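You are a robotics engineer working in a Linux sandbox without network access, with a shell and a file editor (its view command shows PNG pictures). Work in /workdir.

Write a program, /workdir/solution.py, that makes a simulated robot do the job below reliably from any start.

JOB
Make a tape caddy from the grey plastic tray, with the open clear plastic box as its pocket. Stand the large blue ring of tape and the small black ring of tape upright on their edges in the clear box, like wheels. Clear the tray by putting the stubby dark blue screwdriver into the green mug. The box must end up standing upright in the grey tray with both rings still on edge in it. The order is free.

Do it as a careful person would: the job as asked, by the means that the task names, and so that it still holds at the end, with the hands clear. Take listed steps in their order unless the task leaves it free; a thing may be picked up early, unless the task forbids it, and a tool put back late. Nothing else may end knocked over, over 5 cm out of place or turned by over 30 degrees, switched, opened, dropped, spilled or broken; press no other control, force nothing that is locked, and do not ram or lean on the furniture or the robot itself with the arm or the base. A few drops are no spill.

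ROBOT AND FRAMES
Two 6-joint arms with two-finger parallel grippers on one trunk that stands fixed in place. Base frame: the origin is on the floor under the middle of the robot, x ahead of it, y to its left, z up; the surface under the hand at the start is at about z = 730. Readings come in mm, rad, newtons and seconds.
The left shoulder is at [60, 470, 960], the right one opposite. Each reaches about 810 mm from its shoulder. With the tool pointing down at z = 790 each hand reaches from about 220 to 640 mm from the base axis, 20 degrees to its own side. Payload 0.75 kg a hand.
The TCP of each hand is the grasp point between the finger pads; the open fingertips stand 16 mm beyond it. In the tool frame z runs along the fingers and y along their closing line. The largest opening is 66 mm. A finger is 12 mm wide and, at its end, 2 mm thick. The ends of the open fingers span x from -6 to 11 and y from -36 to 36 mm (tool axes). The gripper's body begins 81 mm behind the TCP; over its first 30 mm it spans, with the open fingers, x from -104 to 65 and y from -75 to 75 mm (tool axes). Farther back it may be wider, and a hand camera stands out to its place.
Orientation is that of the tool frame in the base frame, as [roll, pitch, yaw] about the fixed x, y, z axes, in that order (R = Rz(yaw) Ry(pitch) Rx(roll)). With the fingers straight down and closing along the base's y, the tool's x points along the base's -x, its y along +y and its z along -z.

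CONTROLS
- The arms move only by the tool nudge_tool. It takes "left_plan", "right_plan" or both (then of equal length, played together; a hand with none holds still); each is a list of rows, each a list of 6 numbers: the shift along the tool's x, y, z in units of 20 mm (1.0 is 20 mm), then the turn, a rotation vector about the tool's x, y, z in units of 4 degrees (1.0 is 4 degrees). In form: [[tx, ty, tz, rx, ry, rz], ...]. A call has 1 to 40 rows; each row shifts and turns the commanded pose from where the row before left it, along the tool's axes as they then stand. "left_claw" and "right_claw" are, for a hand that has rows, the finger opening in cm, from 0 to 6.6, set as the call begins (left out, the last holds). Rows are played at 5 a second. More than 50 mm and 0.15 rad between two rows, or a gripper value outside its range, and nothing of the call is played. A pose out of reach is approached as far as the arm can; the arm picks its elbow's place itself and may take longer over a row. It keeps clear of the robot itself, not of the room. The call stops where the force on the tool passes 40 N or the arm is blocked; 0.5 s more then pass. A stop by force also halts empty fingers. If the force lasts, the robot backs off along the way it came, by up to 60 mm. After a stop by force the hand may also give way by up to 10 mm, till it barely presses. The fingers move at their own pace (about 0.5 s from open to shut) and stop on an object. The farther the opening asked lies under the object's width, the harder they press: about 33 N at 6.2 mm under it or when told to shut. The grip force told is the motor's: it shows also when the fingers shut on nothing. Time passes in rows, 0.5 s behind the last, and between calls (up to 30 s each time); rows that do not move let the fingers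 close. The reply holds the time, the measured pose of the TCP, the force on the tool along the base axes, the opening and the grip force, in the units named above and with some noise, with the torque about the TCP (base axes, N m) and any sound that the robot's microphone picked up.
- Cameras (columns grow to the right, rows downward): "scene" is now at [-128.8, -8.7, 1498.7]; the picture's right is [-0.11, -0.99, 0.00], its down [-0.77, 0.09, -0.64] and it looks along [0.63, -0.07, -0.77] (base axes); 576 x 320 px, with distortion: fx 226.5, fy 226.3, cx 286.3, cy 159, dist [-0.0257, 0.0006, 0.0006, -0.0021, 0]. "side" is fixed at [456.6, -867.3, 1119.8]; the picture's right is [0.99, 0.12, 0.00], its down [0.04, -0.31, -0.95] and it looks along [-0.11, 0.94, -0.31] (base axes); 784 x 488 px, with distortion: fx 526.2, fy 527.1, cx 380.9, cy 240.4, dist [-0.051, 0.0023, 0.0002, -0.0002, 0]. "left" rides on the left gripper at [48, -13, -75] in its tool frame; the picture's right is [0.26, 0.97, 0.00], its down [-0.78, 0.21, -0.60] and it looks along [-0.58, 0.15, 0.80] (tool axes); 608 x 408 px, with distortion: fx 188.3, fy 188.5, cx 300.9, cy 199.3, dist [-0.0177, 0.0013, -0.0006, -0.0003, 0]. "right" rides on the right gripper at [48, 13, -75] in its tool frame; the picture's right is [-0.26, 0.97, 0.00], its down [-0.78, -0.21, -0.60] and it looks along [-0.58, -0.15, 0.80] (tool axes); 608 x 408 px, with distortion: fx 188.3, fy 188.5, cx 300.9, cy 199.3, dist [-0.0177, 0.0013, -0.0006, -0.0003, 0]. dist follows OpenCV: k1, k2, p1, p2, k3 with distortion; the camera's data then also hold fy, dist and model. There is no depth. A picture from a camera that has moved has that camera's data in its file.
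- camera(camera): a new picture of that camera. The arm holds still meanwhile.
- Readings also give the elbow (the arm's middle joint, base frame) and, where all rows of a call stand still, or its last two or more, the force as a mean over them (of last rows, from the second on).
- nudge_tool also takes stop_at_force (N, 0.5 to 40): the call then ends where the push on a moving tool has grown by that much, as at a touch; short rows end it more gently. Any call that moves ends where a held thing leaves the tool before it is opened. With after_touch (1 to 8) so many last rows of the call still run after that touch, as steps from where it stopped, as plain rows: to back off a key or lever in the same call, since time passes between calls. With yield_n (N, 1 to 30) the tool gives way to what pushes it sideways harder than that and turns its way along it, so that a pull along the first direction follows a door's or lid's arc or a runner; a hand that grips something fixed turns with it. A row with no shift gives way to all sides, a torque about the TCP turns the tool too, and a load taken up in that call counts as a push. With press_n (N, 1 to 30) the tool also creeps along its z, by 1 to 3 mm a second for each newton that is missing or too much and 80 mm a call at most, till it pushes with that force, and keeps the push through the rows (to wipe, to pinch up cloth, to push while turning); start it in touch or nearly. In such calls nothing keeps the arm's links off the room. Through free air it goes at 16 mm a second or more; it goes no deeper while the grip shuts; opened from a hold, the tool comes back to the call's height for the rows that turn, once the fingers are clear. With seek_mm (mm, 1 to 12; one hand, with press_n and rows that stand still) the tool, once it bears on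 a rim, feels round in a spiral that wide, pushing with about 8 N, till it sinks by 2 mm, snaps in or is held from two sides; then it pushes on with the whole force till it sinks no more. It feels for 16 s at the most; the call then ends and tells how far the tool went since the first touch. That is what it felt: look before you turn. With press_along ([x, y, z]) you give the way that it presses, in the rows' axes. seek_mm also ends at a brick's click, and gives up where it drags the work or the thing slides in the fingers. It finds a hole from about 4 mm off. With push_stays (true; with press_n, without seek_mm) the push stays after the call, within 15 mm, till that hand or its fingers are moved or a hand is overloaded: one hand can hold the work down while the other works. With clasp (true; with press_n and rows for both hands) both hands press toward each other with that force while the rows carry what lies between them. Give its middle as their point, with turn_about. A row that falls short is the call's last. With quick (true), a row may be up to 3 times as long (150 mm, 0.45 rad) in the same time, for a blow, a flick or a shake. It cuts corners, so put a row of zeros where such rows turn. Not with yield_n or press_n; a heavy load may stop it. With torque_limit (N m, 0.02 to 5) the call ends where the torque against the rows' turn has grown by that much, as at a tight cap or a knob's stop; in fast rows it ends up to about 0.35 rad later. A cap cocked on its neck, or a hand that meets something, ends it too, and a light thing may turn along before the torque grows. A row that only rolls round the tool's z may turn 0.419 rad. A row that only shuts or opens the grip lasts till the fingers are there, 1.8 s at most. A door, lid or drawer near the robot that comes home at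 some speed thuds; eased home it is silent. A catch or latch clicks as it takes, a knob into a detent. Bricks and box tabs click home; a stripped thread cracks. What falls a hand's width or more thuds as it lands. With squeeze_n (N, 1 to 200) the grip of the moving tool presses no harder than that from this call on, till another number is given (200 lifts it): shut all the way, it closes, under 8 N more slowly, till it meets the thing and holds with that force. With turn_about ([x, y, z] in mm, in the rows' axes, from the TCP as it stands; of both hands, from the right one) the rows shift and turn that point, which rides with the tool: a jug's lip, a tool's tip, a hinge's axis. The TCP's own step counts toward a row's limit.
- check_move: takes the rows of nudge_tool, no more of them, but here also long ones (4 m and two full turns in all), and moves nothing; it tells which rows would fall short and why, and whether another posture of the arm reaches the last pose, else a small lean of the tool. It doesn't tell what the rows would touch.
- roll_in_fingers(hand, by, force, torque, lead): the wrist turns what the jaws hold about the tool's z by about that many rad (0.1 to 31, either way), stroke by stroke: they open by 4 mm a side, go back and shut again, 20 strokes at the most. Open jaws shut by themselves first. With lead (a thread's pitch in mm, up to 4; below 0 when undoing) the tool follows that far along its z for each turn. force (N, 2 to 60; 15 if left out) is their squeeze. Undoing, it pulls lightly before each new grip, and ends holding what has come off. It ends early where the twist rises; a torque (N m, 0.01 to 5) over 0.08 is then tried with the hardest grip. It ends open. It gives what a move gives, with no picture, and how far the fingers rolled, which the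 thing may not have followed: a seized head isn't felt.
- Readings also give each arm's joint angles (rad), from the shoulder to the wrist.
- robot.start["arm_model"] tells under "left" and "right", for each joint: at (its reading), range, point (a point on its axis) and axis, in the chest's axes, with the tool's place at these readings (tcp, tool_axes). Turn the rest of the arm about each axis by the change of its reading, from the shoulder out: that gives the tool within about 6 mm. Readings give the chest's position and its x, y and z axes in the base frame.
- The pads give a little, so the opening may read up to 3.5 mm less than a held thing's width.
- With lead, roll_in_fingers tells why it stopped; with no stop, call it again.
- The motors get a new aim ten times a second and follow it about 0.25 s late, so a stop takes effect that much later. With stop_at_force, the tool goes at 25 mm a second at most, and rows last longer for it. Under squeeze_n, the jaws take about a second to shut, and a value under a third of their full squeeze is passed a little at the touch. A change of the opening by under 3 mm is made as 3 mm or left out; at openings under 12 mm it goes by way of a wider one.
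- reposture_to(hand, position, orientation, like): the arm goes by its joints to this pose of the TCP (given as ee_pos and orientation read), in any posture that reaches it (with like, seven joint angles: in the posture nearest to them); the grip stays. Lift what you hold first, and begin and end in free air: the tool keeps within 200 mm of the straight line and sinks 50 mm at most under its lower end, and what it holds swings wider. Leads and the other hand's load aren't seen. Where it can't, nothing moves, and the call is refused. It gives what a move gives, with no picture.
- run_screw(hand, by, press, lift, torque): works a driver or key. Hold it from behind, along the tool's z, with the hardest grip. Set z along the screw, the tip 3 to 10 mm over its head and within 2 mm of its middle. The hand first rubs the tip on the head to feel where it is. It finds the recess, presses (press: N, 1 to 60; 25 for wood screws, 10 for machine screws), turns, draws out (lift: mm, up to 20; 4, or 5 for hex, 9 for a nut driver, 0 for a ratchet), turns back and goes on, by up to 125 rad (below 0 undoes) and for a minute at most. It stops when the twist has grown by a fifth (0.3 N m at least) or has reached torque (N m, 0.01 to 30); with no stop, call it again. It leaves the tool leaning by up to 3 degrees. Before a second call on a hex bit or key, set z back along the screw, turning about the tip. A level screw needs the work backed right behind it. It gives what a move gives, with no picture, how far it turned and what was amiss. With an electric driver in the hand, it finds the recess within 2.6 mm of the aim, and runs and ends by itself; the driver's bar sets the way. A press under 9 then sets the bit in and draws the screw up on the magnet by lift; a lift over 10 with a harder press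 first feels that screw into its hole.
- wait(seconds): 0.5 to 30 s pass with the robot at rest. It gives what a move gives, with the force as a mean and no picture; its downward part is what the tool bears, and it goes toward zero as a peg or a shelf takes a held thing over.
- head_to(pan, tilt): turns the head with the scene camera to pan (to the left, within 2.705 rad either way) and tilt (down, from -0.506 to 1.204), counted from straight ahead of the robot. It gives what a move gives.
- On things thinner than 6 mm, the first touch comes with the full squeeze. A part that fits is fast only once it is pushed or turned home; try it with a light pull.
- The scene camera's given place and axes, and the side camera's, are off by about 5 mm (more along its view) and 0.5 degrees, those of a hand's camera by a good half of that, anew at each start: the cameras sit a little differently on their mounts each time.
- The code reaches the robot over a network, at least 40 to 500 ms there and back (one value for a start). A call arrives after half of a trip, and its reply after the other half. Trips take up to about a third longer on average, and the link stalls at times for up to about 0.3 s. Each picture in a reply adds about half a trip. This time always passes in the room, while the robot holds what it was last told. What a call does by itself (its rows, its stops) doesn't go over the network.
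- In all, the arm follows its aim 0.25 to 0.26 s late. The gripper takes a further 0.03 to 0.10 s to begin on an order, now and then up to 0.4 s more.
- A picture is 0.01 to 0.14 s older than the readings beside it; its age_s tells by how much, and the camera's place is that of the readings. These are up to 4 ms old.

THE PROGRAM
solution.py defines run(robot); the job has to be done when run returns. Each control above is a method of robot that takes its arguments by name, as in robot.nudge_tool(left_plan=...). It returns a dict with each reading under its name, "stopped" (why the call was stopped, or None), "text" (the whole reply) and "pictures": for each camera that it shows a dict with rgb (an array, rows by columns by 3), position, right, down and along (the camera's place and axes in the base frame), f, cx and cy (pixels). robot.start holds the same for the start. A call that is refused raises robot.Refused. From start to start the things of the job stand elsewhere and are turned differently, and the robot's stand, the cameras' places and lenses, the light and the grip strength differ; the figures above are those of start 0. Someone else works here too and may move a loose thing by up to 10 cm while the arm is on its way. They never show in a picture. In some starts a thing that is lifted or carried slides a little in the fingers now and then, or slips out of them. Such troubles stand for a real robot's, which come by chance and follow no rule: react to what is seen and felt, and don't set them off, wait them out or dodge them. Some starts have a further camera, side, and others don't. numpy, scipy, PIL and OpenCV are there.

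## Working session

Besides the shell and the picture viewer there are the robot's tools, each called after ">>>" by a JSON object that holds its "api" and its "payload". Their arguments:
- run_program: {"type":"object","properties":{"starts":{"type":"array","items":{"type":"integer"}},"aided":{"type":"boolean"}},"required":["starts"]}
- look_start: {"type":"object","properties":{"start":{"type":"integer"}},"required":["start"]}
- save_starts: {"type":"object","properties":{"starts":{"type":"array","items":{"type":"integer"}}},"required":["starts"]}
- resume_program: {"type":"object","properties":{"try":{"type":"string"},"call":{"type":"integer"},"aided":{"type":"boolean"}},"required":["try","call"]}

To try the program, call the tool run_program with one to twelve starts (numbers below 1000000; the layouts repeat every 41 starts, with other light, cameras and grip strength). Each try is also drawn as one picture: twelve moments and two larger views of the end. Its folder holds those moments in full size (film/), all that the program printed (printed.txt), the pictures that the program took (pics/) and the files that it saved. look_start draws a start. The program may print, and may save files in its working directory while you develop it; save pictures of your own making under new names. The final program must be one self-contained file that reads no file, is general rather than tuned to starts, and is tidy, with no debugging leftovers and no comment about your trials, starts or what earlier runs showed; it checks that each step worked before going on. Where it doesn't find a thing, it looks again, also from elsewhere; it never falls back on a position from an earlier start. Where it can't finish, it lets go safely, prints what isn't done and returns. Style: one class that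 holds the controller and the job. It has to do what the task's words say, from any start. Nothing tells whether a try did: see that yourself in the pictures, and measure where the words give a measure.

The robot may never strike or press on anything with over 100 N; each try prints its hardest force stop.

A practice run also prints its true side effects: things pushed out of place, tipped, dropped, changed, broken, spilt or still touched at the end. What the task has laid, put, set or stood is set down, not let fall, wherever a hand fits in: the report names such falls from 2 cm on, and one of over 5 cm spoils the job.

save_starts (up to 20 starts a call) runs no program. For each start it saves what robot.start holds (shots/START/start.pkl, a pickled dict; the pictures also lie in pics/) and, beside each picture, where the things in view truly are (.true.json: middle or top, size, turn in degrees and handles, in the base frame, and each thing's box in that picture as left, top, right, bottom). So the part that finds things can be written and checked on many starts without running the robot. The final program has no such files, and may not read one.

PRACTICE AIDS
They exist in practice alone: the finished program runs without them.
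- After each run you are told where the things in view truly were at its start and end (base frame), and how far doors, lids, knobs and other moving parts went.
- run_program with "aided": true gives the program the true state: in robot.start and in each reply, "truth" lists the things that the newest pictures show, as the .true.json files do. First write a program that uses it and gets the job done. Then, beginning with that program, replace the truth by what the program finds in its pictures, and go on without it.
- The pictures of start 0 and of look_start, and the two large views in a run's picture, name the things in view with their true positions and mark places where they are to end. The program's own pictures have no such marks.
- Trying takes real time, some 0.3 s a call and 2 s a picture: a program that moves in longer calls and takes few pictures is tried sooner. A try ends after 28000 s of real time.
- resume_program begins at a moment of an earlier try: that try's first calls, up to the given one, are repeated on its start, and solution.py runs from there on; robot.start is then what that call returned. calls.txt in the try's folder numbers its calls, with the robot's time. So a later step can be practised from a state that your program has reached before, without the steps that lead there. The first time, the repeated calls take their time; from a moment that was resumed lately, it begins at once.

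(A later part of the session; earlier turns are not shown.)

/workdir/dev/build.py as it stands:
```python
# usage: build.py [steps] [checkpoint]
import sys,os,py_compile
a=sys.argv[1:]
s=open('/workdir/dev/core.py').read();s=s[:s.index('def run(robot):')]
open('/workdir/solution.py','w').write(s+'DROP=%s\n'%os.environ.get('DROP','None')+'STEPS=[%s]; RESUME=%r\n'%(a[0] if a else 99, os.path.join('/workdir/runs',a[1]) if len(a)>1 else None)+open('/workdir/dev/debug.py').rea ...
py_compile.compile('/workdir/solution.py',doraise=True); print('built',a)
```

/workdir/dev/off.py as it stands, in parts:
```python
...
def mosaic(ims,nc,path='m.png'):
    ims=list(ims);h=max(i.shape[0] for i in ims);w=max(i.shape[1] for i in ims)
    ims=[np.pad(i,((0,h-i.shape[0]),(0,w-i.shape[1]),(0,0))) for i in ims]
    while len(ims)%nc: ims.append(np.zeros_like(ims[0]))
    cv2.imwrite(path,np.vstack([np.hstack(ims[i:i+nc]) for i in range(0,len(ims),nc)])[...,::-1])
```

```bash
cd /workdir/dev; DROP="(2,['screwdriver','box'],2)" python3 build.py; grep -n '^DROP' ../solution.py
```

```text
built []
1278:DROP=(2,['screwdriver','box'],2)
```

>>> {"api": "run_program", "payload": {"starts": [63,64,65,66,67,68,69,70], "aided": true}}

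```text
start 63: the program ran to its end; ended at 603 s after 241 calls; force stops 0; side effects: spares box was let fall 2 cm into its place; picture: runs/040_start63/film.png
truly, at the start (base frame, mm): masking tape middle [443.0, 54.0, 742.0], turned 13.0 degrees; spares box top [402.0, -189.0, 734.0], turned -10.0 degrees; insulating tape middle [547.0, -356.0, 739.0], turned -23.0 degrees; stubby screwdriver middle [660.0, -150.0, 750.0], turned 180.0 degrees; mug middle [485.0, 277.0, 777.0], turned 178.0 degrees; spares box middle [402.0, -189.0, 760.0], turned -10.0 degrees; ball tray top [660.0, -150.0, 734.0], turned -90.0 degrees; lid middle [400.0, -450.0, 748.0], turned 180.0 degrees; sponge middle [595.0, 130.0, 746.0]
truly, at the end (base frame, mm): masking tape middle [649.0, -185.0, 792.0], turned -177.0 degrees; spares box top [639.0, -170.0, 738.0], turned -177.0 degrees; insulating tape middle [636.0, -156.0, 769.0], turned 9.0 degrees; stubby screwdriver middle [514.0, 288.0, 781.0], turned 48.0 degrees; mug middle [485.0, 277.0, 777.0], turned 177.0 degrees; spares box middle [639.0, -170.0, 764.0], turned -177.0 degrees; ball tray top [660.0, -147.0, 734.0], turned -90.0 degrees; lid middle [400.0, -450.0, 748.0], turned 180.0 degrees
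truly, parts that move: top pedestal drawer slides from 0 (shut) to 455 (open) mm: 0 at the start, 0 to 0 on the way, 0 at the end
test drop of the screwdriver
something is in the way of the screwdriver
test drop of the box

start 64: the program ran to its end; ended at 564 s after 209 calls; force stops 0; side effects: none; picture: runs/040_start64/film.png
truly, at the start (base frame, mm): masking tape middle [378.0, -58.0, 742.0], turned -88.0 degrees; spares box top [377.0, -229.0, 734.0], turned 33.0 degrees; insulating tape middle [410.0, -362.0, 739.0], turned 82.0 degrees; stubby screwdriver middle [610.0, -200.0, 750.0], turned -180.0 degrees; mug middle [543.0, 206.0, 777.0], turned -154.0 degrees; spares box middle [377.0, -229.0, 760.0], turned 33.0 degrees; ball tray top [610.0, -200.0, 734.0], turned -90.0 degrees; lid middle [350.0, -500.0, 748.0], turned -180.0 degrees; sponge middle [545.0, 80.0, 746.0]; ball tube cap middle [660.0, 20.0, 868.0], turned -180.0 degrees; usb stick middle [586.0, -375.0, 734.0], turned -110.0 degrees; ball tray middle [610.0, -200.0, 746.0], turned -90.0 degrees; ball tube middle [660.0, 20.0, 797.0], turned -180.0 degrees
truly, at the end (base frame, mm): masking tape middle [597.0, -203.0, 792.0], turned 7.0 degrees; spares box top [591.0, -194.0, 738.0], turned -173.0 degrees; insulating tape middle [587.0, -179.0, 769.0], turned 7.0 degrees; stubby screwdriver middle [573.0, 215.0, 780.0], turned 32.0 degrees; mug middle [543.0, 206.0, 777.0], turned -154.0 degrees; spares box middle [591.0, -194.0, 764.0], turned -173.0 degrees; ball tray top [610.0, -202.0, 734.0], turned -90.0 degrees; lid middle [350.0, -500.0, 748.0], turned -180.0 degrees
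the screwdriver slipped out of the fingers
test drop of the screwdriver
the box has moved
test drop of the box

start 65: the program ran to its end; ended at 619 s after 219 calls; force stops 2, the hardest at 40 N; side effects: spares box was let fall 4 cm into its place; picture: runs/040_start65/film.png
truly, at the start (base frame, mm): masking tape middle [275.0, 37.0, 742.0], turned -4.0 degrees; spares box top [317.0, -192.0, 734.0], turned 137.0 degrees; insulating tape middle [461.0, -285.0, 739.0], turned -64.0 degrees; stubby screwdriver middle [610.0, -150.0, 750.0], turned 180.0 degrees; mug middle [595.0, 277.0, 777.0], turned -26.0 degrees; spares box middle [317.0, -192.0, 760.0], turned 137.0 degrees; ball tray top [610.0, -150.0, 734.0], turned -90.0 degrees; lid middle [350.0, -450.0, 748.0], turned 180.0 degrees; usb stick middle [586.0, -325.0, 734.0], turned -110.0 degrees; sponge middle [545.0, 130.0, 746.0]; ball tube cap middle [660.0, 70.0, 868.0], turned 180.0 degrees; ball tray middle [610.0, -150.0, 746.0], turned -90.0 degrees
truly, at the end (base frame, mm): masking tape middle [628.0, -180.0, 792.0], turned -171.0 degrees; spares box top [622.0, -168.0, 738.0], turned 8.0 degrees; insulating tape middle [618.0, -154.0, 769.0], turned 8.0 degrees; stubby screwdriver middle [603.0, 229.0, 774.0], turned 151.0 degrees; mug middle [595.0, 277.0, 777.0], turned -25.0 degrees; spares box middle [622.0, -168.0, 764.0], turned 8.0 degrees; ball tray top [610.0, -151.0, 734.0], turned -90.0 degrees; lid middle [350.0, -450.0, 748.0], turned 180.0 degrees
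truly, parts that move: space bar slides from 0 (shut) to 1 (open) mm: -0 at the start, -0 to -0 on the way, -0 at the end; laptop lid turns from 0 (shut) to 135 (open) degrees: 122.3 at the start, 122.3 to 122.3 on the way, 122.3 at the end
test drop of the screwdriver
the left arm stopped: stopped in row 9 (left hand): the force on the tool passed its limit at 40 N (the readings are from after the stop); the commanded pose is now the measured one
the left arm stopped: stopped in row 3 (left hand): the force on the tool passed its limit at 40 N (the readings are from after the stop); the commanded pose is now the measured one
the box has moved
test drop of the box
there is no way to move the screwdriver
there is no way to move the screwdriver
there is no way to move the screwdriver
there is no way to move the screwdriver
there is no way to move the screwdriver
there is no way to move the screwdriver
there is no way to move the screwdriver
there is no way to move the screwdriver
there is no way to move the screwdriver
there is no way to move the screwdriver
there is no way to move the screwdriver
there is no way to move the screwdriver
there is no way to move the screwdriver
there is no way to move the screwdriver
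there is no way to move the screwdriver
there is no way to move the screwdriver
there is no way to move the screwdriver
there is no way to move the screwdriver
there is no way to move the screwdriver
there is no way to move the screwdriver
there is no way to move the screwdriver
there is no way to move the screwdriver
there is no way to move the screwdriver
there is no way to move the screwdriver
not done: the screwdriver is not seen to stand in the mug

start 66: the program ran to its end; ended at 571 s after 226 calls; force stops 0; side effects: none; picture: runs/040_start66/film.png
truly, at the start (base frame, mm): masking tape middle [312.0, -24.0, 742.0], turned 71.0 degrees; spares box top [358.0, -214.0, 734.0], turned -132.0 degrees; insulating tape middle [582.0, -412.0, 739.0], turned 95.0 degrees; stubby screwdriver middle [610.0, -150.0, 750.0], turned -180.0 degrees; mug middle [447.0, 326.0, 777.0], turned -75.0 degrees; spares box middle [358.0, -214.0, 760.0], turned -132.0 degrees; ball tray top [610.0, -150.0, 734.0], turned -90.0 degrees; ball tube cap middle [660.0, 70.0, 868.0], turned -180.0 degrees; sponge middle [545.0, 130.0, 746.0]; lid middle [350.0, -450.0, 748.0], turned -180.0 degrees; ball tube middle [660.0, 70.0, 797.0], turned -180.0 degrees; usb stick middle [586.0, -325.0, 734.0], turned -110.0 degrees; ball tray middle [610.0, -150.0, 746.0], turned -90.0 degrees
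truly, at the end (base frame, mm): masking tape middle [602.0, -134.0, 794.0], turned -176.0 degrees; spares box top [587.0, -125.0, 738.0], turned 4.0 degrees; insulating tape middle [585.0, -110.0, 769.0], turned -177.0 degrees; stubby screwdriver middle [439.0, 350.0, 784.0], turned 106.0 degrees; mug middle [447.0, 326.0, 777.0], turned -75.0 degrees; spares box middle [587.0, -125.0, 764.0], turned 4.0 degrees; ball tray top [609.0, -151.0, 734.0], turned -90.0 degrees; lid middle [350.0, -450.0, 748.0], turned -180.0 degrees
truly, parts that move: top pedestal drawer slides from 0 (shut) to 455 (open) mm: 0 at the start, 0 to 0 on the way, 0 at the end; space bar slides from 0 (shut) to 1 (open) mm: -0 at the start, -0 to -0 on the way, -0 at the end; middle pedestal drawer slides from 0 (shut) to 455 (open) mm: 0 at the start, 0 to 0 on the way, 0 at the end
test drop of the screwdriver
test drop of the box

start 67: the program ran to its end; ended at 402 s after 169 calls; force stops 0; side effects: spares box was dropped, not set down; spares box was let fall 5 cm into its place; picture: runs/040_start67/film.png
truly, at the start (base frame, mm): masking tape middle [365.0, 49.0, 742.0], turned 19.0 degrees; spares box top [353.0, -333.0, 734.0], turned 179.0 degrees; insulating tape middle [495.0, -355.0, 739.0], turned 17.0 degrees; stubby screwdriver middle [610.0, -200.0, 750.0], turned -180.0 degrees; mug middle [553.0, 276.0, 777.0], turned 97.0 degrees; spares box middle [353.0, -333.0, 760.0], turned 179.0 degrees; ball tray top [610.0, -200.0, 734.0], turned -90.0 degrees; lid middle [350.0, -500.0, 748.0], turned -180.0 degrees; sponge middle [545.0, 80.0, 746.0]; ball tube cap middle [660.0, 20.0, 868.0], turned -180.0 degrees; usb stick middle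 [586.0, -375.0, 734.0], turned -110.0 degrees; ball tray middle [610.0, -200.0, 746.0], turned -90.0 degrees
truly, at the end (base frame, mm): masking tape middle [593.0, -184.0, 792.0], turned -175.0 degrees; spares box top [589.0, -173.0, 738.0], turned 4.0 degrees; insulating tape middle [555.0, -160.0, 769.0], turned 4.0 degrees; stubby screwdriver middle [552.0, 246.0, 779.0], turned -118.0 degrees; mug middle [553.0, 276.0, 777.0], turned 97.0 degrees; spares box middle [589.0, -173.0, 764.0], turned 4.0 degrees; ball tray top [609.0, -199.0, 734.0], turned -90.0 degrees; lid middle [350.0, -500.0, 748.0], turned -180.0 degrees
truly, parts that move: top pedestal drawer slides from 0 (shut) to 455 (open) mm: 0 at the start, 0 to 0 on the way, 0 at the end; middle pedestal drawer slides from 0 (shut) to 455 (open) mm: 0 at the start, 0 to 0 on the way, 0 at the end
test drop of the screwdriver
test drop of the box

start 68: the program ran to its end; ended at 585 s after 199 calls; force stops 0; side effects: none; picture: runs/040_start68/film.png
truly, at the start (base frame, mm): masking tape middle [468.0, 37.0, 742.0], turned 169.0 degrees; spares box top [459.0, -180.0, 734.0], turned -75.0 degrees; insulating tape middle [454.0, -420.0, 739.0], turned -110.0 degrees; stubby screwdriver middle [660.0, -250.0, 750.0], turned 180.0 degrees; mug middle [533.0, 232.0, 777.0], turned -63.0 degrees; spares box middle [459.0, -180.0, 760.0], turned -75.0 degrees; ball tray top [660.0, -250.0, 734.0], turned -90.0 degrees; sponge middle [595.0, 30.0, 746.0]; ball tube cap middle [710.0, -30.0, 868.0], turned 180.0 degrees; ball tube middle [710.0, -30.0, 797.0], turned 180.0 degrees
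truly, at the end (base frame, mm): masking tape middle [658.0, -255.0, 792.0], turned -11.0 degrees; spares box top [659.0, -244.0, 738.0], turned -12.0 degrees; insulating tape middle [661.0, -230.0, 769.0], turned -8.0 degrees; stubby screwdriver middle [637.0, 85.0, 744.0], turned -20.0 degrees; mug middle [576.0, 182.0, 777.0], turned -61.0 degrees; spares box middle [659.0, -244.0, 764.0], turned -12.0 degrees; ball tray top [662.0, -249.0, 734.0], turned -90.0 degrees; lid middle [400.0, -550.0, 748.0], turned 180.0 degrees
truly, parts that move: top pedestal drawer slides from 0 (shut) to 455 (open) mm: 0 at the start, 0 to 0 on the way, 0 at the end
test drop of the screwdriver
there is no way to move the screwdriver
there is no way to move the screwdriver
test drop of the box
there is no way to move the screwdriver
there is no way to move the screwdriver
there is no way to move the screwdriver
there is no way to move the screwdriver
there is no way to move the screwdriver
there is no way to move the screwdriver
there is no way to move the screwdriver
there is no way to move the screwdriver
there is no way to move the screwdriver
there is no way to move the screwdriver
there is no way to move the screwdriver
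there is no way to move the screwdriver
there is no way to move the screwdriver
there is no way to move the screwdriver
there is no way to move the screwdriver
there is no way to move the screwdriver
there is no way to move the screwdriver
there is no way to move the screwdriver
there is no way to move the screwdriver
there is no way to move the screwdriver
there is no way to move the screwdriver
there is no way to move the screwdriver
there is no way to move the screwdriver
there is no way to move the screwdriver
not done: the screwdriver is not seen to stand in the mug

start 69: the program ran to its end; ended at 553 s after 199 calls; force stops 0; side effects: none; picture: runs/040_start69/film.png
truly, at the start (base frame, mm): masking tape middle [357.0, 26.0, 742.0], turned 180.0 degrees; spares box top [404.0, -279.0, 734.0], turned -85.0 degrees; insulating tape middle [541.0, -412.0, 739.0], turned -116.0 degrees; stubby screwdriver middle [660.0, -200.0, 750.0], turned 180.0 degrees; mug middle [537.0, 272.0, 777.0], turned 127.0 degrees; spares box middle [404.0, -279.0, 760.0], turned -85.0 degrees; ball tray top [660.0, -200.0, 734.0], turned -90.0 degrees; sponge middle [595.0, 80.0, 746.0]; ball tube cap middle [710.0, 20.0, 868.0], turned 180.0 degrees; lid middle [400.0, -500.0, 748.0], turned 180.0 degrees; ball tube middle [710.0, 20.0, 797.0], turned 180.0 degrees
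truly, at the end (base frame, mm): masking tape middle [661.0, -214.0, 792.0], turned -7.0 degrees; spares box top [658.0, -200.0, 738.0], turned -6.0 degrees; insulating tape middle [653.0, -186.0, 769.0], turned -6.0 degrees; stubby screwdriver middle [568.0, 197.0, 781.0], turned -122.0 degrees; mug middle [564.0, 227.0, 777.0], turned 124.0 degrees; spares box middle [658.0, -200.0, 764.0], turned -6.0 degrees; ball tray top [660.0, -200.0, 734.0], turned -90.0 degrees; lid middle [400.0, -500.0, 748.0], turned 180.0 degrees
truly, parts that move: top pedestal drawer slides from 0 (shut) to 455 (open) mm: 0 at the start, 0 to 0 on the way, 0 at the end; middle pedestal drawer slides from 0 (shut) to 455 (open) mm: 0 at the start, 0 to 0 on the way, 0 at the end
test drop of the screwdriver
test drop of the box

start 70: the program ran to its end; ended at 438 s after 166 calls; force stops 0; side effects: spares box was let fall 4 cm into its place; picture: runs/040_start70/film.png
truly, at the start (base frame, mm): masking tape middle [349.0, -76.0, 742.0], turned 6.0 degrees; spares box top [357.0, -299.0, 734.0], turned 140.0 degrees; insulating tape middle [525.0, -497.0, 739.0], turned -117.0 degrees; stubby screwdriver middle [610.0, -250.0, 750.0], turned -180.0 degrees; mug middle [504.0, 195.0, 777.0], turned -171.0 degrees; spares box middle [357.0, -299.0, 760.0], turned 140.0 degrees; ball tray top [610.0, -250.0, 734.0], turned -90.0 degrees; sponge middle [545.0, 30.0, 746.0]; ball tube cap middle [660.0, -30.0, 868.0], turned -180.0 degrees; lid middle [350.0, -550.0, 748.0], turned -180.0 degrees
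truly, at the end (base frame, mm): masking tape middle [592.0, -303.0, 794.0], turned -179.0 degrees; spares box top [586.0, -289.0, 738.0], turned 0.0 degrees; insulating tape middle [587.0, -276.0, 769.0], turned 0.0 degrees; stubby screwdriver middle [509.0, 200.0, 780.0], turned -160.0 degrees; mug middle [504.0, 195.0, 777.0], turned -171.0 degrees; spares box middle [586.0, -289.0, 764.0], turned 0.0 degrees; ball tray top [608.0, -255.0, 734.0], turned -90.0 degrees; lid middle [350.0, -550.0, 748.0], turned -180.0 degrees
truly, parts that move: space bar slides from 0 (shut) to 1 (open) mm: -0 at the start, -0 to -0 on the way, -0 at the end
test drop of the screwdriver
test drop of the box
```

```bash
cd /workdir/runs; for r in 65 68; do grep -v '  fingers' 040_start$r/log.txt | sed -n '/DROPPED scr/,/STEP box/p' | cut -c1-220 | head -50; echo; done; ls 040_start65/ck* 040_start68/ck*
```

```text
100 DROPPED screwdriver
100 PLACE FAILED test drop of the screwdriver
100 FAILED test drop of the screwdriver
100 STEP screwdriver
101 FAILED the left arm stopped: stopped in row 9 (left hand): the force on the tool passed its limit at 40 N (the readings are from after the stop); the commanded pose is now the measured one
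101 STEP screwdriver
102 FAILED the left arm stopped: stopped in row 3 (left hand): the force on the tool passed its limit at 40 N (the readings are from after the stop); the commanded pose is now the measured one
102 STEP box

 65 DROPPED screwdriver
 65 PLACE FAILED test drop of the screwdriver
 65 FAILED test drop of the screwdriver
 65 STEP screwdriver
 67   travel l [502.5 144.8 911. ] az-0 tilt30 xz0.5 err [-0.  -1.1  1.6] q [-44  40  72  29  51 125] rows 47 w 65.9
 68 look l ['scr']  tra~ 0.94/0.8 blu 1.00/0.5 mug 0.87/0.5 (scr 0.11/1.0) [scr?45 0.45/1.0] [scr?130 0.50/1.0] [scr?310 0.50/1.0]
 68      est [597.5 144.8 746.5] z-axis -150.0 90.0 x-yaw 120.0 | true [637.0, 85.0, 744.0] -20.0 100 [717.0, 771.0]
 69   travel l [548.3 144.8 930. ] az-0 tilt15 xz0.3 err [0.8 0.7 1.6] q [-37  53  42  11  75 145] rows 4 w 65.9
 70 look l ['scr']  tra~ 0.93/0.6 blu 1.00/0.6 mug 0.76/0.7 (scr 0.00/1.0) [scr?45 0.37/1.0] [scr?130 0.62/1.0] [scr?310 0.62/1.0]
 70      est [597.5 144.8 746.5] z-axis -150.0 90.0 x-yaw 120.0 | true [637.0, 85.0, 744.0] -20.0 100 [717.0, 771.0]
 71   travel l [508.2 177.3 911. ] az-20 tilt30 xz0.5 err [-0.3  0.1  0.3] q [-37  34  82  16  38 157] rows 6 w 65.9
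 72 look l ['scr']  tra~ 0.68/0.4 blu 1.00/0.4 mug 0.78/0.7 (scr 0.10/1.0) [scr?45 0.41/1.0] [scr?130 0.51/1.0] [scr?310 0.51/1.0] box~ 0.72/0.8
 72      est [597.5 144.8 746.5] z-axis -150.0 90.0 x-yaw 120.0 | true [637.0, 85.0, 744.0] -20.0 100 [717.0, 771.0]
 74   travel l [ 280.   439.8 1080. ] az0 tilt0 xz-0.0 err [ 2.6  0.2 -1.7] q [ -8 -14 100   2  96  -6] rows 48 w 65.9
 75 look s ['scr']  tra~ 0.97/1.0 blu~ 1.00/1.0 bla~ 1.00/1.0 mug~ 0.63/0.8 (scr 0.18/1.0) [scr?45 0.50/1.0] [scr?130 0.59/1.0] [scr?310 0.59/1.0] box~ 0.88/1.0
 75      est [597.5 144.8 746.5] z-axis -150.0 90.0 x-yaw 120.0 | true [637.0, 85.0, 744.0] -20.0 100 [717.0, 771.0]
 76   travel l [548.3 144.8 930. ] az0 tilt15 xz-0.3 err [ 2.4  0.4 -0.3] q [-37  54  40  11  76 -35] rows 20 w 65.9
 77 look l ['scr']  mug 0.81/0.8 (scr 0.27/1.0) [scr?45 0.59/1.0] [scr?130 0.67/0.5] [scr?310 0.69/0.5]
 77      est [597.5 144.8 746.5] z-axis -150.0 90.0 x-yaw 120.0 | true [637.0, 85.0, 744.0] -20.0 100 [717.0, 771.0]
 78   travel l [561.  158.1 891.4] az-20 tilt15 xz-0.3 err [0.2 0.  5.5] q [-33  53  48   5  66 -11] rows 5 w 65.9
 79 look l ['scr']  mug 0.73/0.8 (scr 0.18/1.0) [scr?45 0.78/0.8] scr*^ 0.78/0.8
 79      est [628.5  89.7 765.8] z-axis 166.8 76.8 x-yaw 163.9 | true [637.0, 85.0, 744.0] -20.0 100 [717.0, 771.0]
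 79 FAILED there is no way to move the screwdriver
 79 STEP screwdriver
 79 FAILED there is no way to move the screwdriver
 79 STEP box

040_start65/ck024.pkl
040_start65/ck076.pkl
040_start65/ck100.pkl
040_start65/ck101.pkl
040_start65/ck102.pkl
040_start65/ck108.pkl
040_start65/ck124.pkl
040_start65/ck126.pkl
040_start65/ck148.pkl
040_start65/ck170.pkl
040_start65/ck201.pkl
040_start65/ck203.pkl
040_start65/ck215.pkl
040_start65/ck218.pkl
040_start68/ck028.pkl
040_start68/ck047.pkl
040_start68/ck065.pkl
040_start68/ck079.pkl
040_start68/ck094.pkl
040_start68/ck126.pkl
040_start68/ck146.pkl
040_start68/ck168.pkl
040_start68/ck195.pkl
040_start68/ck198.pkl
```

```bash
cd /workdir/runs; sed -n '/^ 9[0-9] /p;/^10[0-9] /p' 040_start65/log.txt | cut -c1-220 | head -50; grep -n 'scr' 040_start65/log.txt | sed -n '/^[0-9]*:1[0-9][0-9]/p' | cut -c1-200 | head -20; cd ../dev; python3 - <<'E'
import cv2,glob
from off import mosaic
fs=['/workdir/runs/040_start68/o%03d.jpg'%n for n in (68,70,77,79)]+[f for f in sorted(glob.glob('/workdir/runs/040_start65/o*.jpg')) if int(f[-7:-4])>=195][:5]
mosaic([cv2.imread(f)[...,::-1] for f in fs],3)
E
```

```text
 90 look l []  HELD 0.82/0.8 n1 rot[-0.9  1.4  1.1] sh[ 0.8 -0.6  3.4] w5.1 box~ 0.83/0.5
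 90      est [421.6 -82.1 780.7] z-axis -49.3 88.5 x-yaw -54.2 | true [418.0, -84.0, 783.0] 132.0 0 [766.0, 799.0]
 93   travel l [586.7 302.7 933.3] az58 tilt35 xz-0.6 err [-2.   0.3 -2.4] q [-29  54  46  34  82 -97] rows 84 w 5.1
 94 look l ['mug']  HELD 0.73/0.8 n1 rot[-0.1  1.3  0. ] sh[-1.3 -0.   0.6] w5.1 [mug?45 0.00/0.0]
 94      est [580.4 290.4 729.9] z-axis 24.0 0.0 x-yaw 3.9 | true [595.0, 277.0, 777.0] -26.0 0 [730.0, 825.0]
 94      est [580.6 296.2 896.5] z-axis -120.6 152.1 x-yaw 60.8 | true [580.0, 288.0, 898.0] 63.0 65 [848.0, 948.0]
 95   travel l [479.1 265.9 898. ] az-60 tilt15 xz0.3 err [-0.1 -0.8  1.1] q [ -22   31   85  -13   54 -137] rows 24 w 5.1
 96 look l ['mug']  HELD 0.67/0.7 n43 rot[-0.2  7.7 -1.2] sh[-3.5  1.1  5.5] w5.1 blu~ 0.98/1.0 [mug?45 0.76/1.0] mug 0.79/1.0
 96      est [580.2 290.4 730. ] z-axis 11.9 0.0 x-yaw 3.7 | true [595.0, 277.0, 777.0] -26.0 0 [730.0, 825.0]
 96      est [492.7 238.4 880.3] z-axis -60.5 94.5 x-yaw 133.7 | true [493.0, 235.0, 886.0] 120.0 15 [857.0, 915.0]
 97   travel l [586.2 300.1 931.9] az58 tilt44 xz-0.7 err [-1.7 -1.8 -4.3] q [ -32   55   49   43   82 -102] rows 26 w 5.1
 98 look l ['mug']  HELD 0.74/0.8 n1 rot[ 0.3 -1.3  0. ] sh[-0.3 -0.  -1.5] w5.1 [mug?45 0.00/0.0]
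 98      est [580.2 290.4 730. ] z-axis 11.9 0.0 x-yaw 3.7 | true [595.0, 277.0, 777.0] -26.0 0 [730.0, 825.0]
 98      est [583.9 298.4 892.8] z-axis -120.6 155.0 x-yaw 59.4 | true [582.0, 288.0, 894.0] 61.0 74 [844.0, 944.0]
 99   travel l [612.8 242.9 930.7] az59 tilt43 xz-0.7 err [-0.7  1.5 -1.1] q [-35  77   5  41  99 -89] rows 6 w 5.1
100   fingers 66 65.9 [612.  243.6 930.3]
100 DROPPED screwdriver
100 PLACE FAILED test drop of the screwdriver
100 FAILED test drop of the screwdriver
100 STEP screwdriver
101 FAILED the left arm stopped: stopped in row 9 (left hand): the force on the tool passed its limit at 40 N (the readings are from after the stop); the commanded pose is now the measured one
101 STEP screwdriver
102 FAILED the left arm stopped: stopped in row 3 (left hand): the force on the tool passed its limit at 40 N (the readings are from after the stop); the commanded pose is now the measured one
102 STEP box
102 PLAN box right final hold 0 cost 1.08 [ 349.9 -164.2  780.8] az157 tilt28 xz0.4 cpu 32
103   travel l [ 280.  440. 1080.] az0 tilt0 xz-0.0 err [ 1.2 -0.2  3.3] q [ -8 -14  99  -1  95  -9] rows 20 w 65.9
104   travel r [ 390.6 -181.4  864.9] az157 tilt28 xz0.4 err [ 2.9 -2.2 -0.9] q [32 46 71 19 81 65] rows 19 w 65.7
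105 look r ['box']  bla 0.99/1.0 [box?45 0.67/0.9] box* 0.66/0.9
105      est [ 318.2 -189.3  730. ] z-axis -105.0 0.0 x-yaw -42.9 | true [317.0, -192.0, 760.0] 137.0 0 [730.0, 791.0]
106   glide r [ 366.4 -172.3  816.2] az157 tilt28 xz0.4 err [ 0.9 -1.2 -0.4] [ 0.2 -0.1 -0.3] n1 F [3.8 1.  5.2] w 65.7
107 look r ['box']  bla 0.92/1.0 (box 0.08/0.8) [box?45 0.34/0.8] [box?130 0.86/0.7] box* 0.86/0.7
107      est [ 374.8 -187.   730.1] z-axis 71.4 0.0 x-yaw -44.2 | true [374.0, -191.0, 760.0] 135.0 0 [730.0, 791.0]
107 FAILED the box has moved
108   glide r [ 367.1 -173.5  875.8] az157 tilt28 xz0.4 err [ 2.   1.  -0.1] [ 0.4 -0.2 -0.3] n1 F [-0.1 -0.3 -8. ] w 65.7
108 STEP box
108 PLAN box right final hold 0 cost 1.44 [ 406.  -162.6  781.6] az164 tilt21 xz0.3 cpu 35
109   travel r [ 438.  -171.9  870.6] az164 tilt21 xz0.3 err [ 4.  -1.7 -0.9] q [33 52 56 12 86 72] rows 4 w 65.7
117:100 DROPPED screwdriver
118:100 PLACE FAILED test drop of the screwdriver
119:100 FAILED test drop of the screwdriver
120:100 STEP screwdriver
122:101 STEP screwdriver
150:121 look r ['tra']  HELD 0.62/0.5 n43 rot[ 2.5 -4.7 -0.2] sh[4.4 0.1 3.4] w3.6 tra 0.85/0.5 mug~ 0.88/0.7 (scr 0.34/1.0)
161:126 look r ['box']  tra 0.75/0.7 (scr 0.09/0.8) [box?45 0.73/0.8] box* 0.71/0.8
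204:160 look r ['box']  HELD 0.98/0.5 n1 rot[-2.4  0.3 -0.7] sh[ 0.2 -0.1  0.6] w18.4 tra 0.87/0.6 (scr 0.03/0.4) [box?45 0.70/0.5] box 0.77/0.5
216:170 look r ['bla']  tra 0.84/0.9 blu~ 0.98/0.4 bla* 0.96/1.0 (scr 0.34/1.0) box 0.69/0.8
```

View /workdir/dev/m.png

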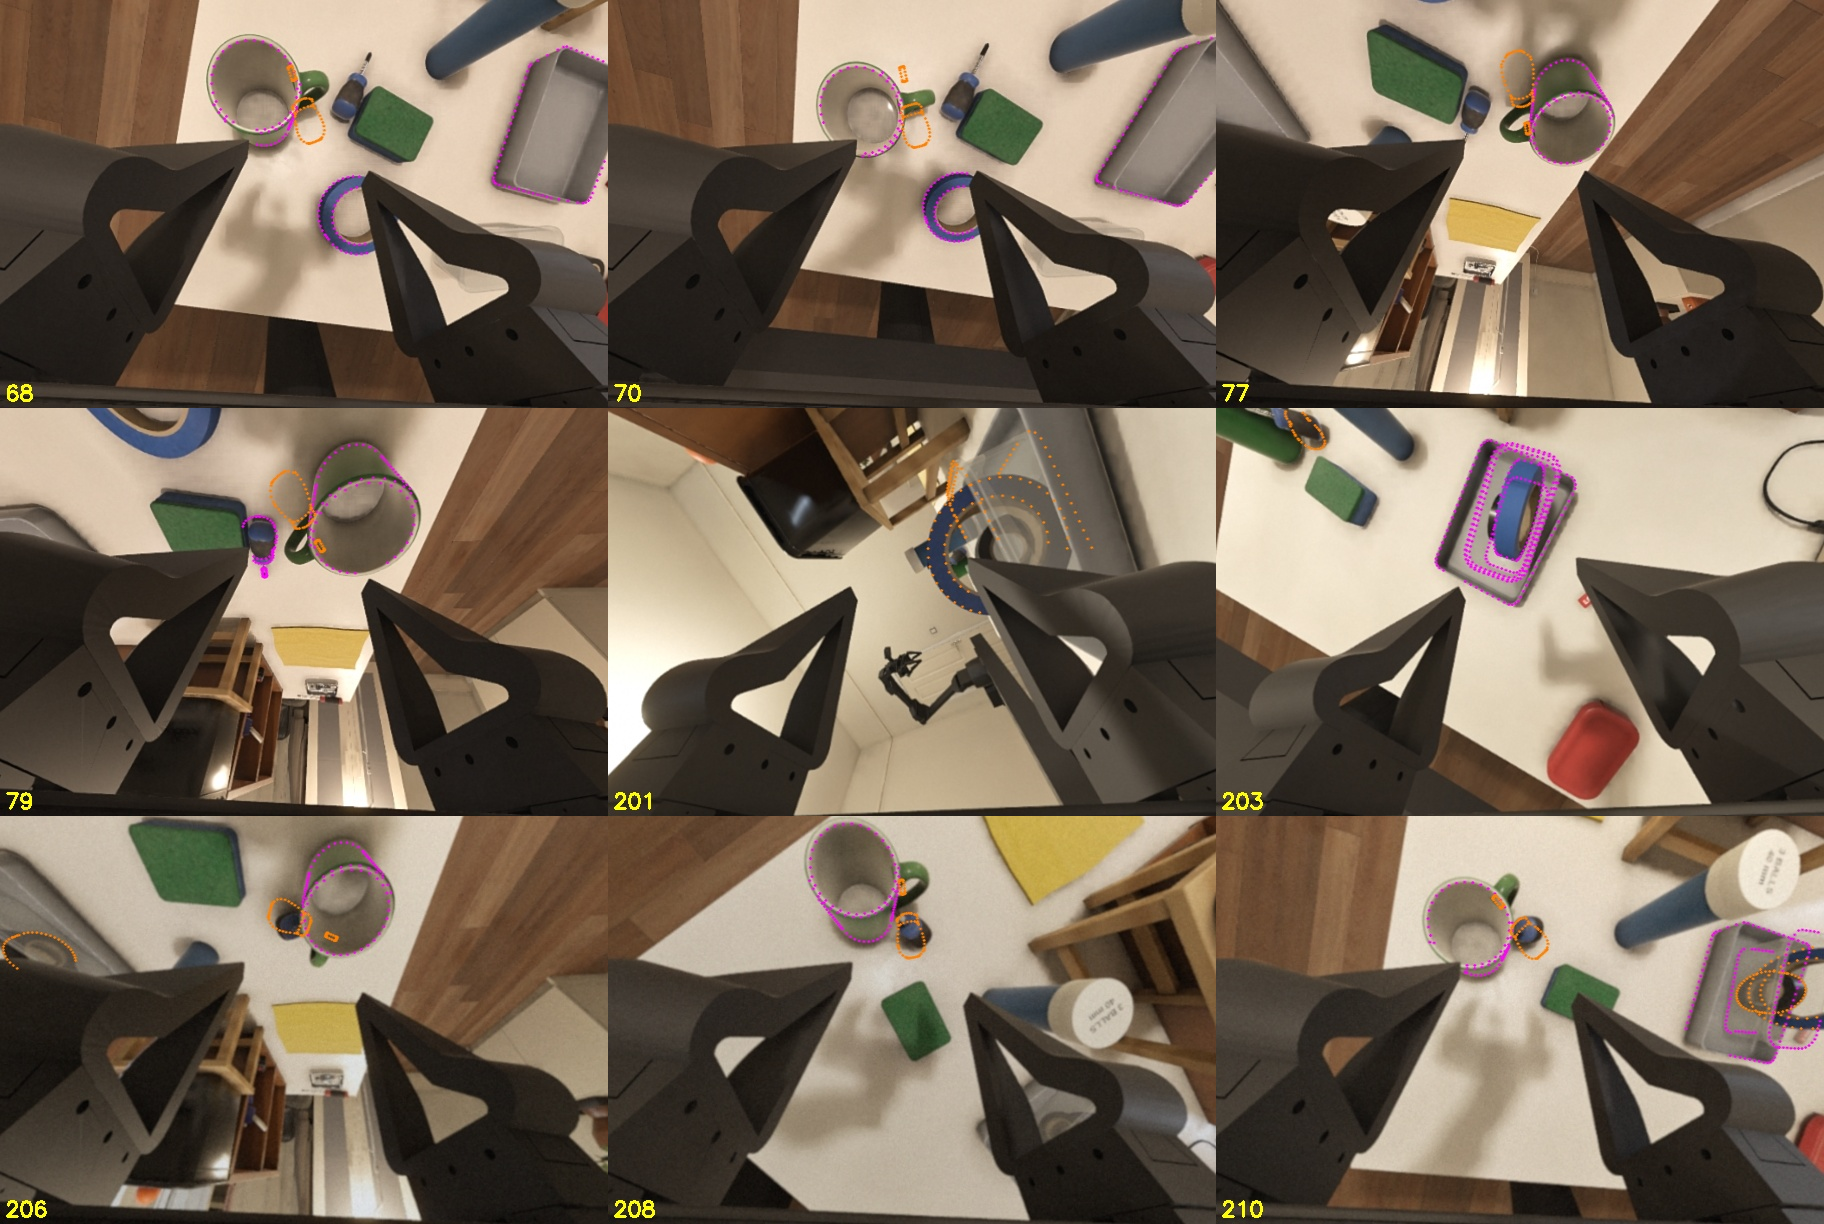

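```bash
cd /workdir/dev; grep -n 'PLAN blue ring right final hold 0' -A16 ../runs/036_start1*/log.txt ../runs/039*/log.txt | grep 'HELD' | cut -c1-150 | head -12; python3 - <<'E'
import cv2,glob
from off import mosaic
fs=['/workdir/runs/037_start30/pics/227_right.png','/workdir/runs/037_start30/pics/229_right.png','/workdir/runs/039_start71/o175.jpg','/workdir/runs/039_start73/o239.jpg']
mosaic([cv2.imread(f)[...,::-1] for f in fs],2)
E
```

```text
../runs/039_start71/log.txt-233-175 look r []  HELD 1.00/0.6 n43 rot[ 2.5 15.6 -0.3] sh[ 3.2  0.4 20.6] w24.6 mug~ 0.92/0.8
../runs/039_start73/log.txt-308-239 look r []  HELD 0.98/0.6 n1 rot[-0.1  1.4 -0.3] sh[-1.   0.5  0.6] w24.5
../runs/039_start73/log.txt-311-242 look r ['box']  HELD 0.95/0.6 n1 rot[-0.4 -0.9 -0. ] sh[-0.3  0.2  2.3] w24.5 [box?45 0.00/0.0]
../runs/039_start75/log.txt-245-187 look r []  HELD 0.94/0.7 n43 rot[ 0.2  5.9 -1.1] sh[-5.  -0.5  0.1] w24.5 tra~ 0.92/0.4 mug~ 0.74/0.6
../runs/039_start75/log.txt-248-190 look r ['box']  HELD 0.89/0.6 n1 rot[1.6 0.9 1.6] sh[ 0.  -0.6 -0.8] w24.5 tra 0.98/0.4
../runs/039_start75/log.txt-485-375 look r []  HELD 0.95/0.7 n43 rot[-0.1 -4.  -1.2] sh[ 1.5 -0.3  1.1] w24.5 (bla 0.50/0.4) (box 0.43/0.3)
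../runs/039_start75/log.txt-488-378 look r ['box']  HELD 0.99/0.7 n43 rot[-0.3  5.8 -0.2] sh[-3.3  0.4 -0.9] w24.5 tra 0.73/0.4 mug~ 0.92/0.4 [box?45 
```

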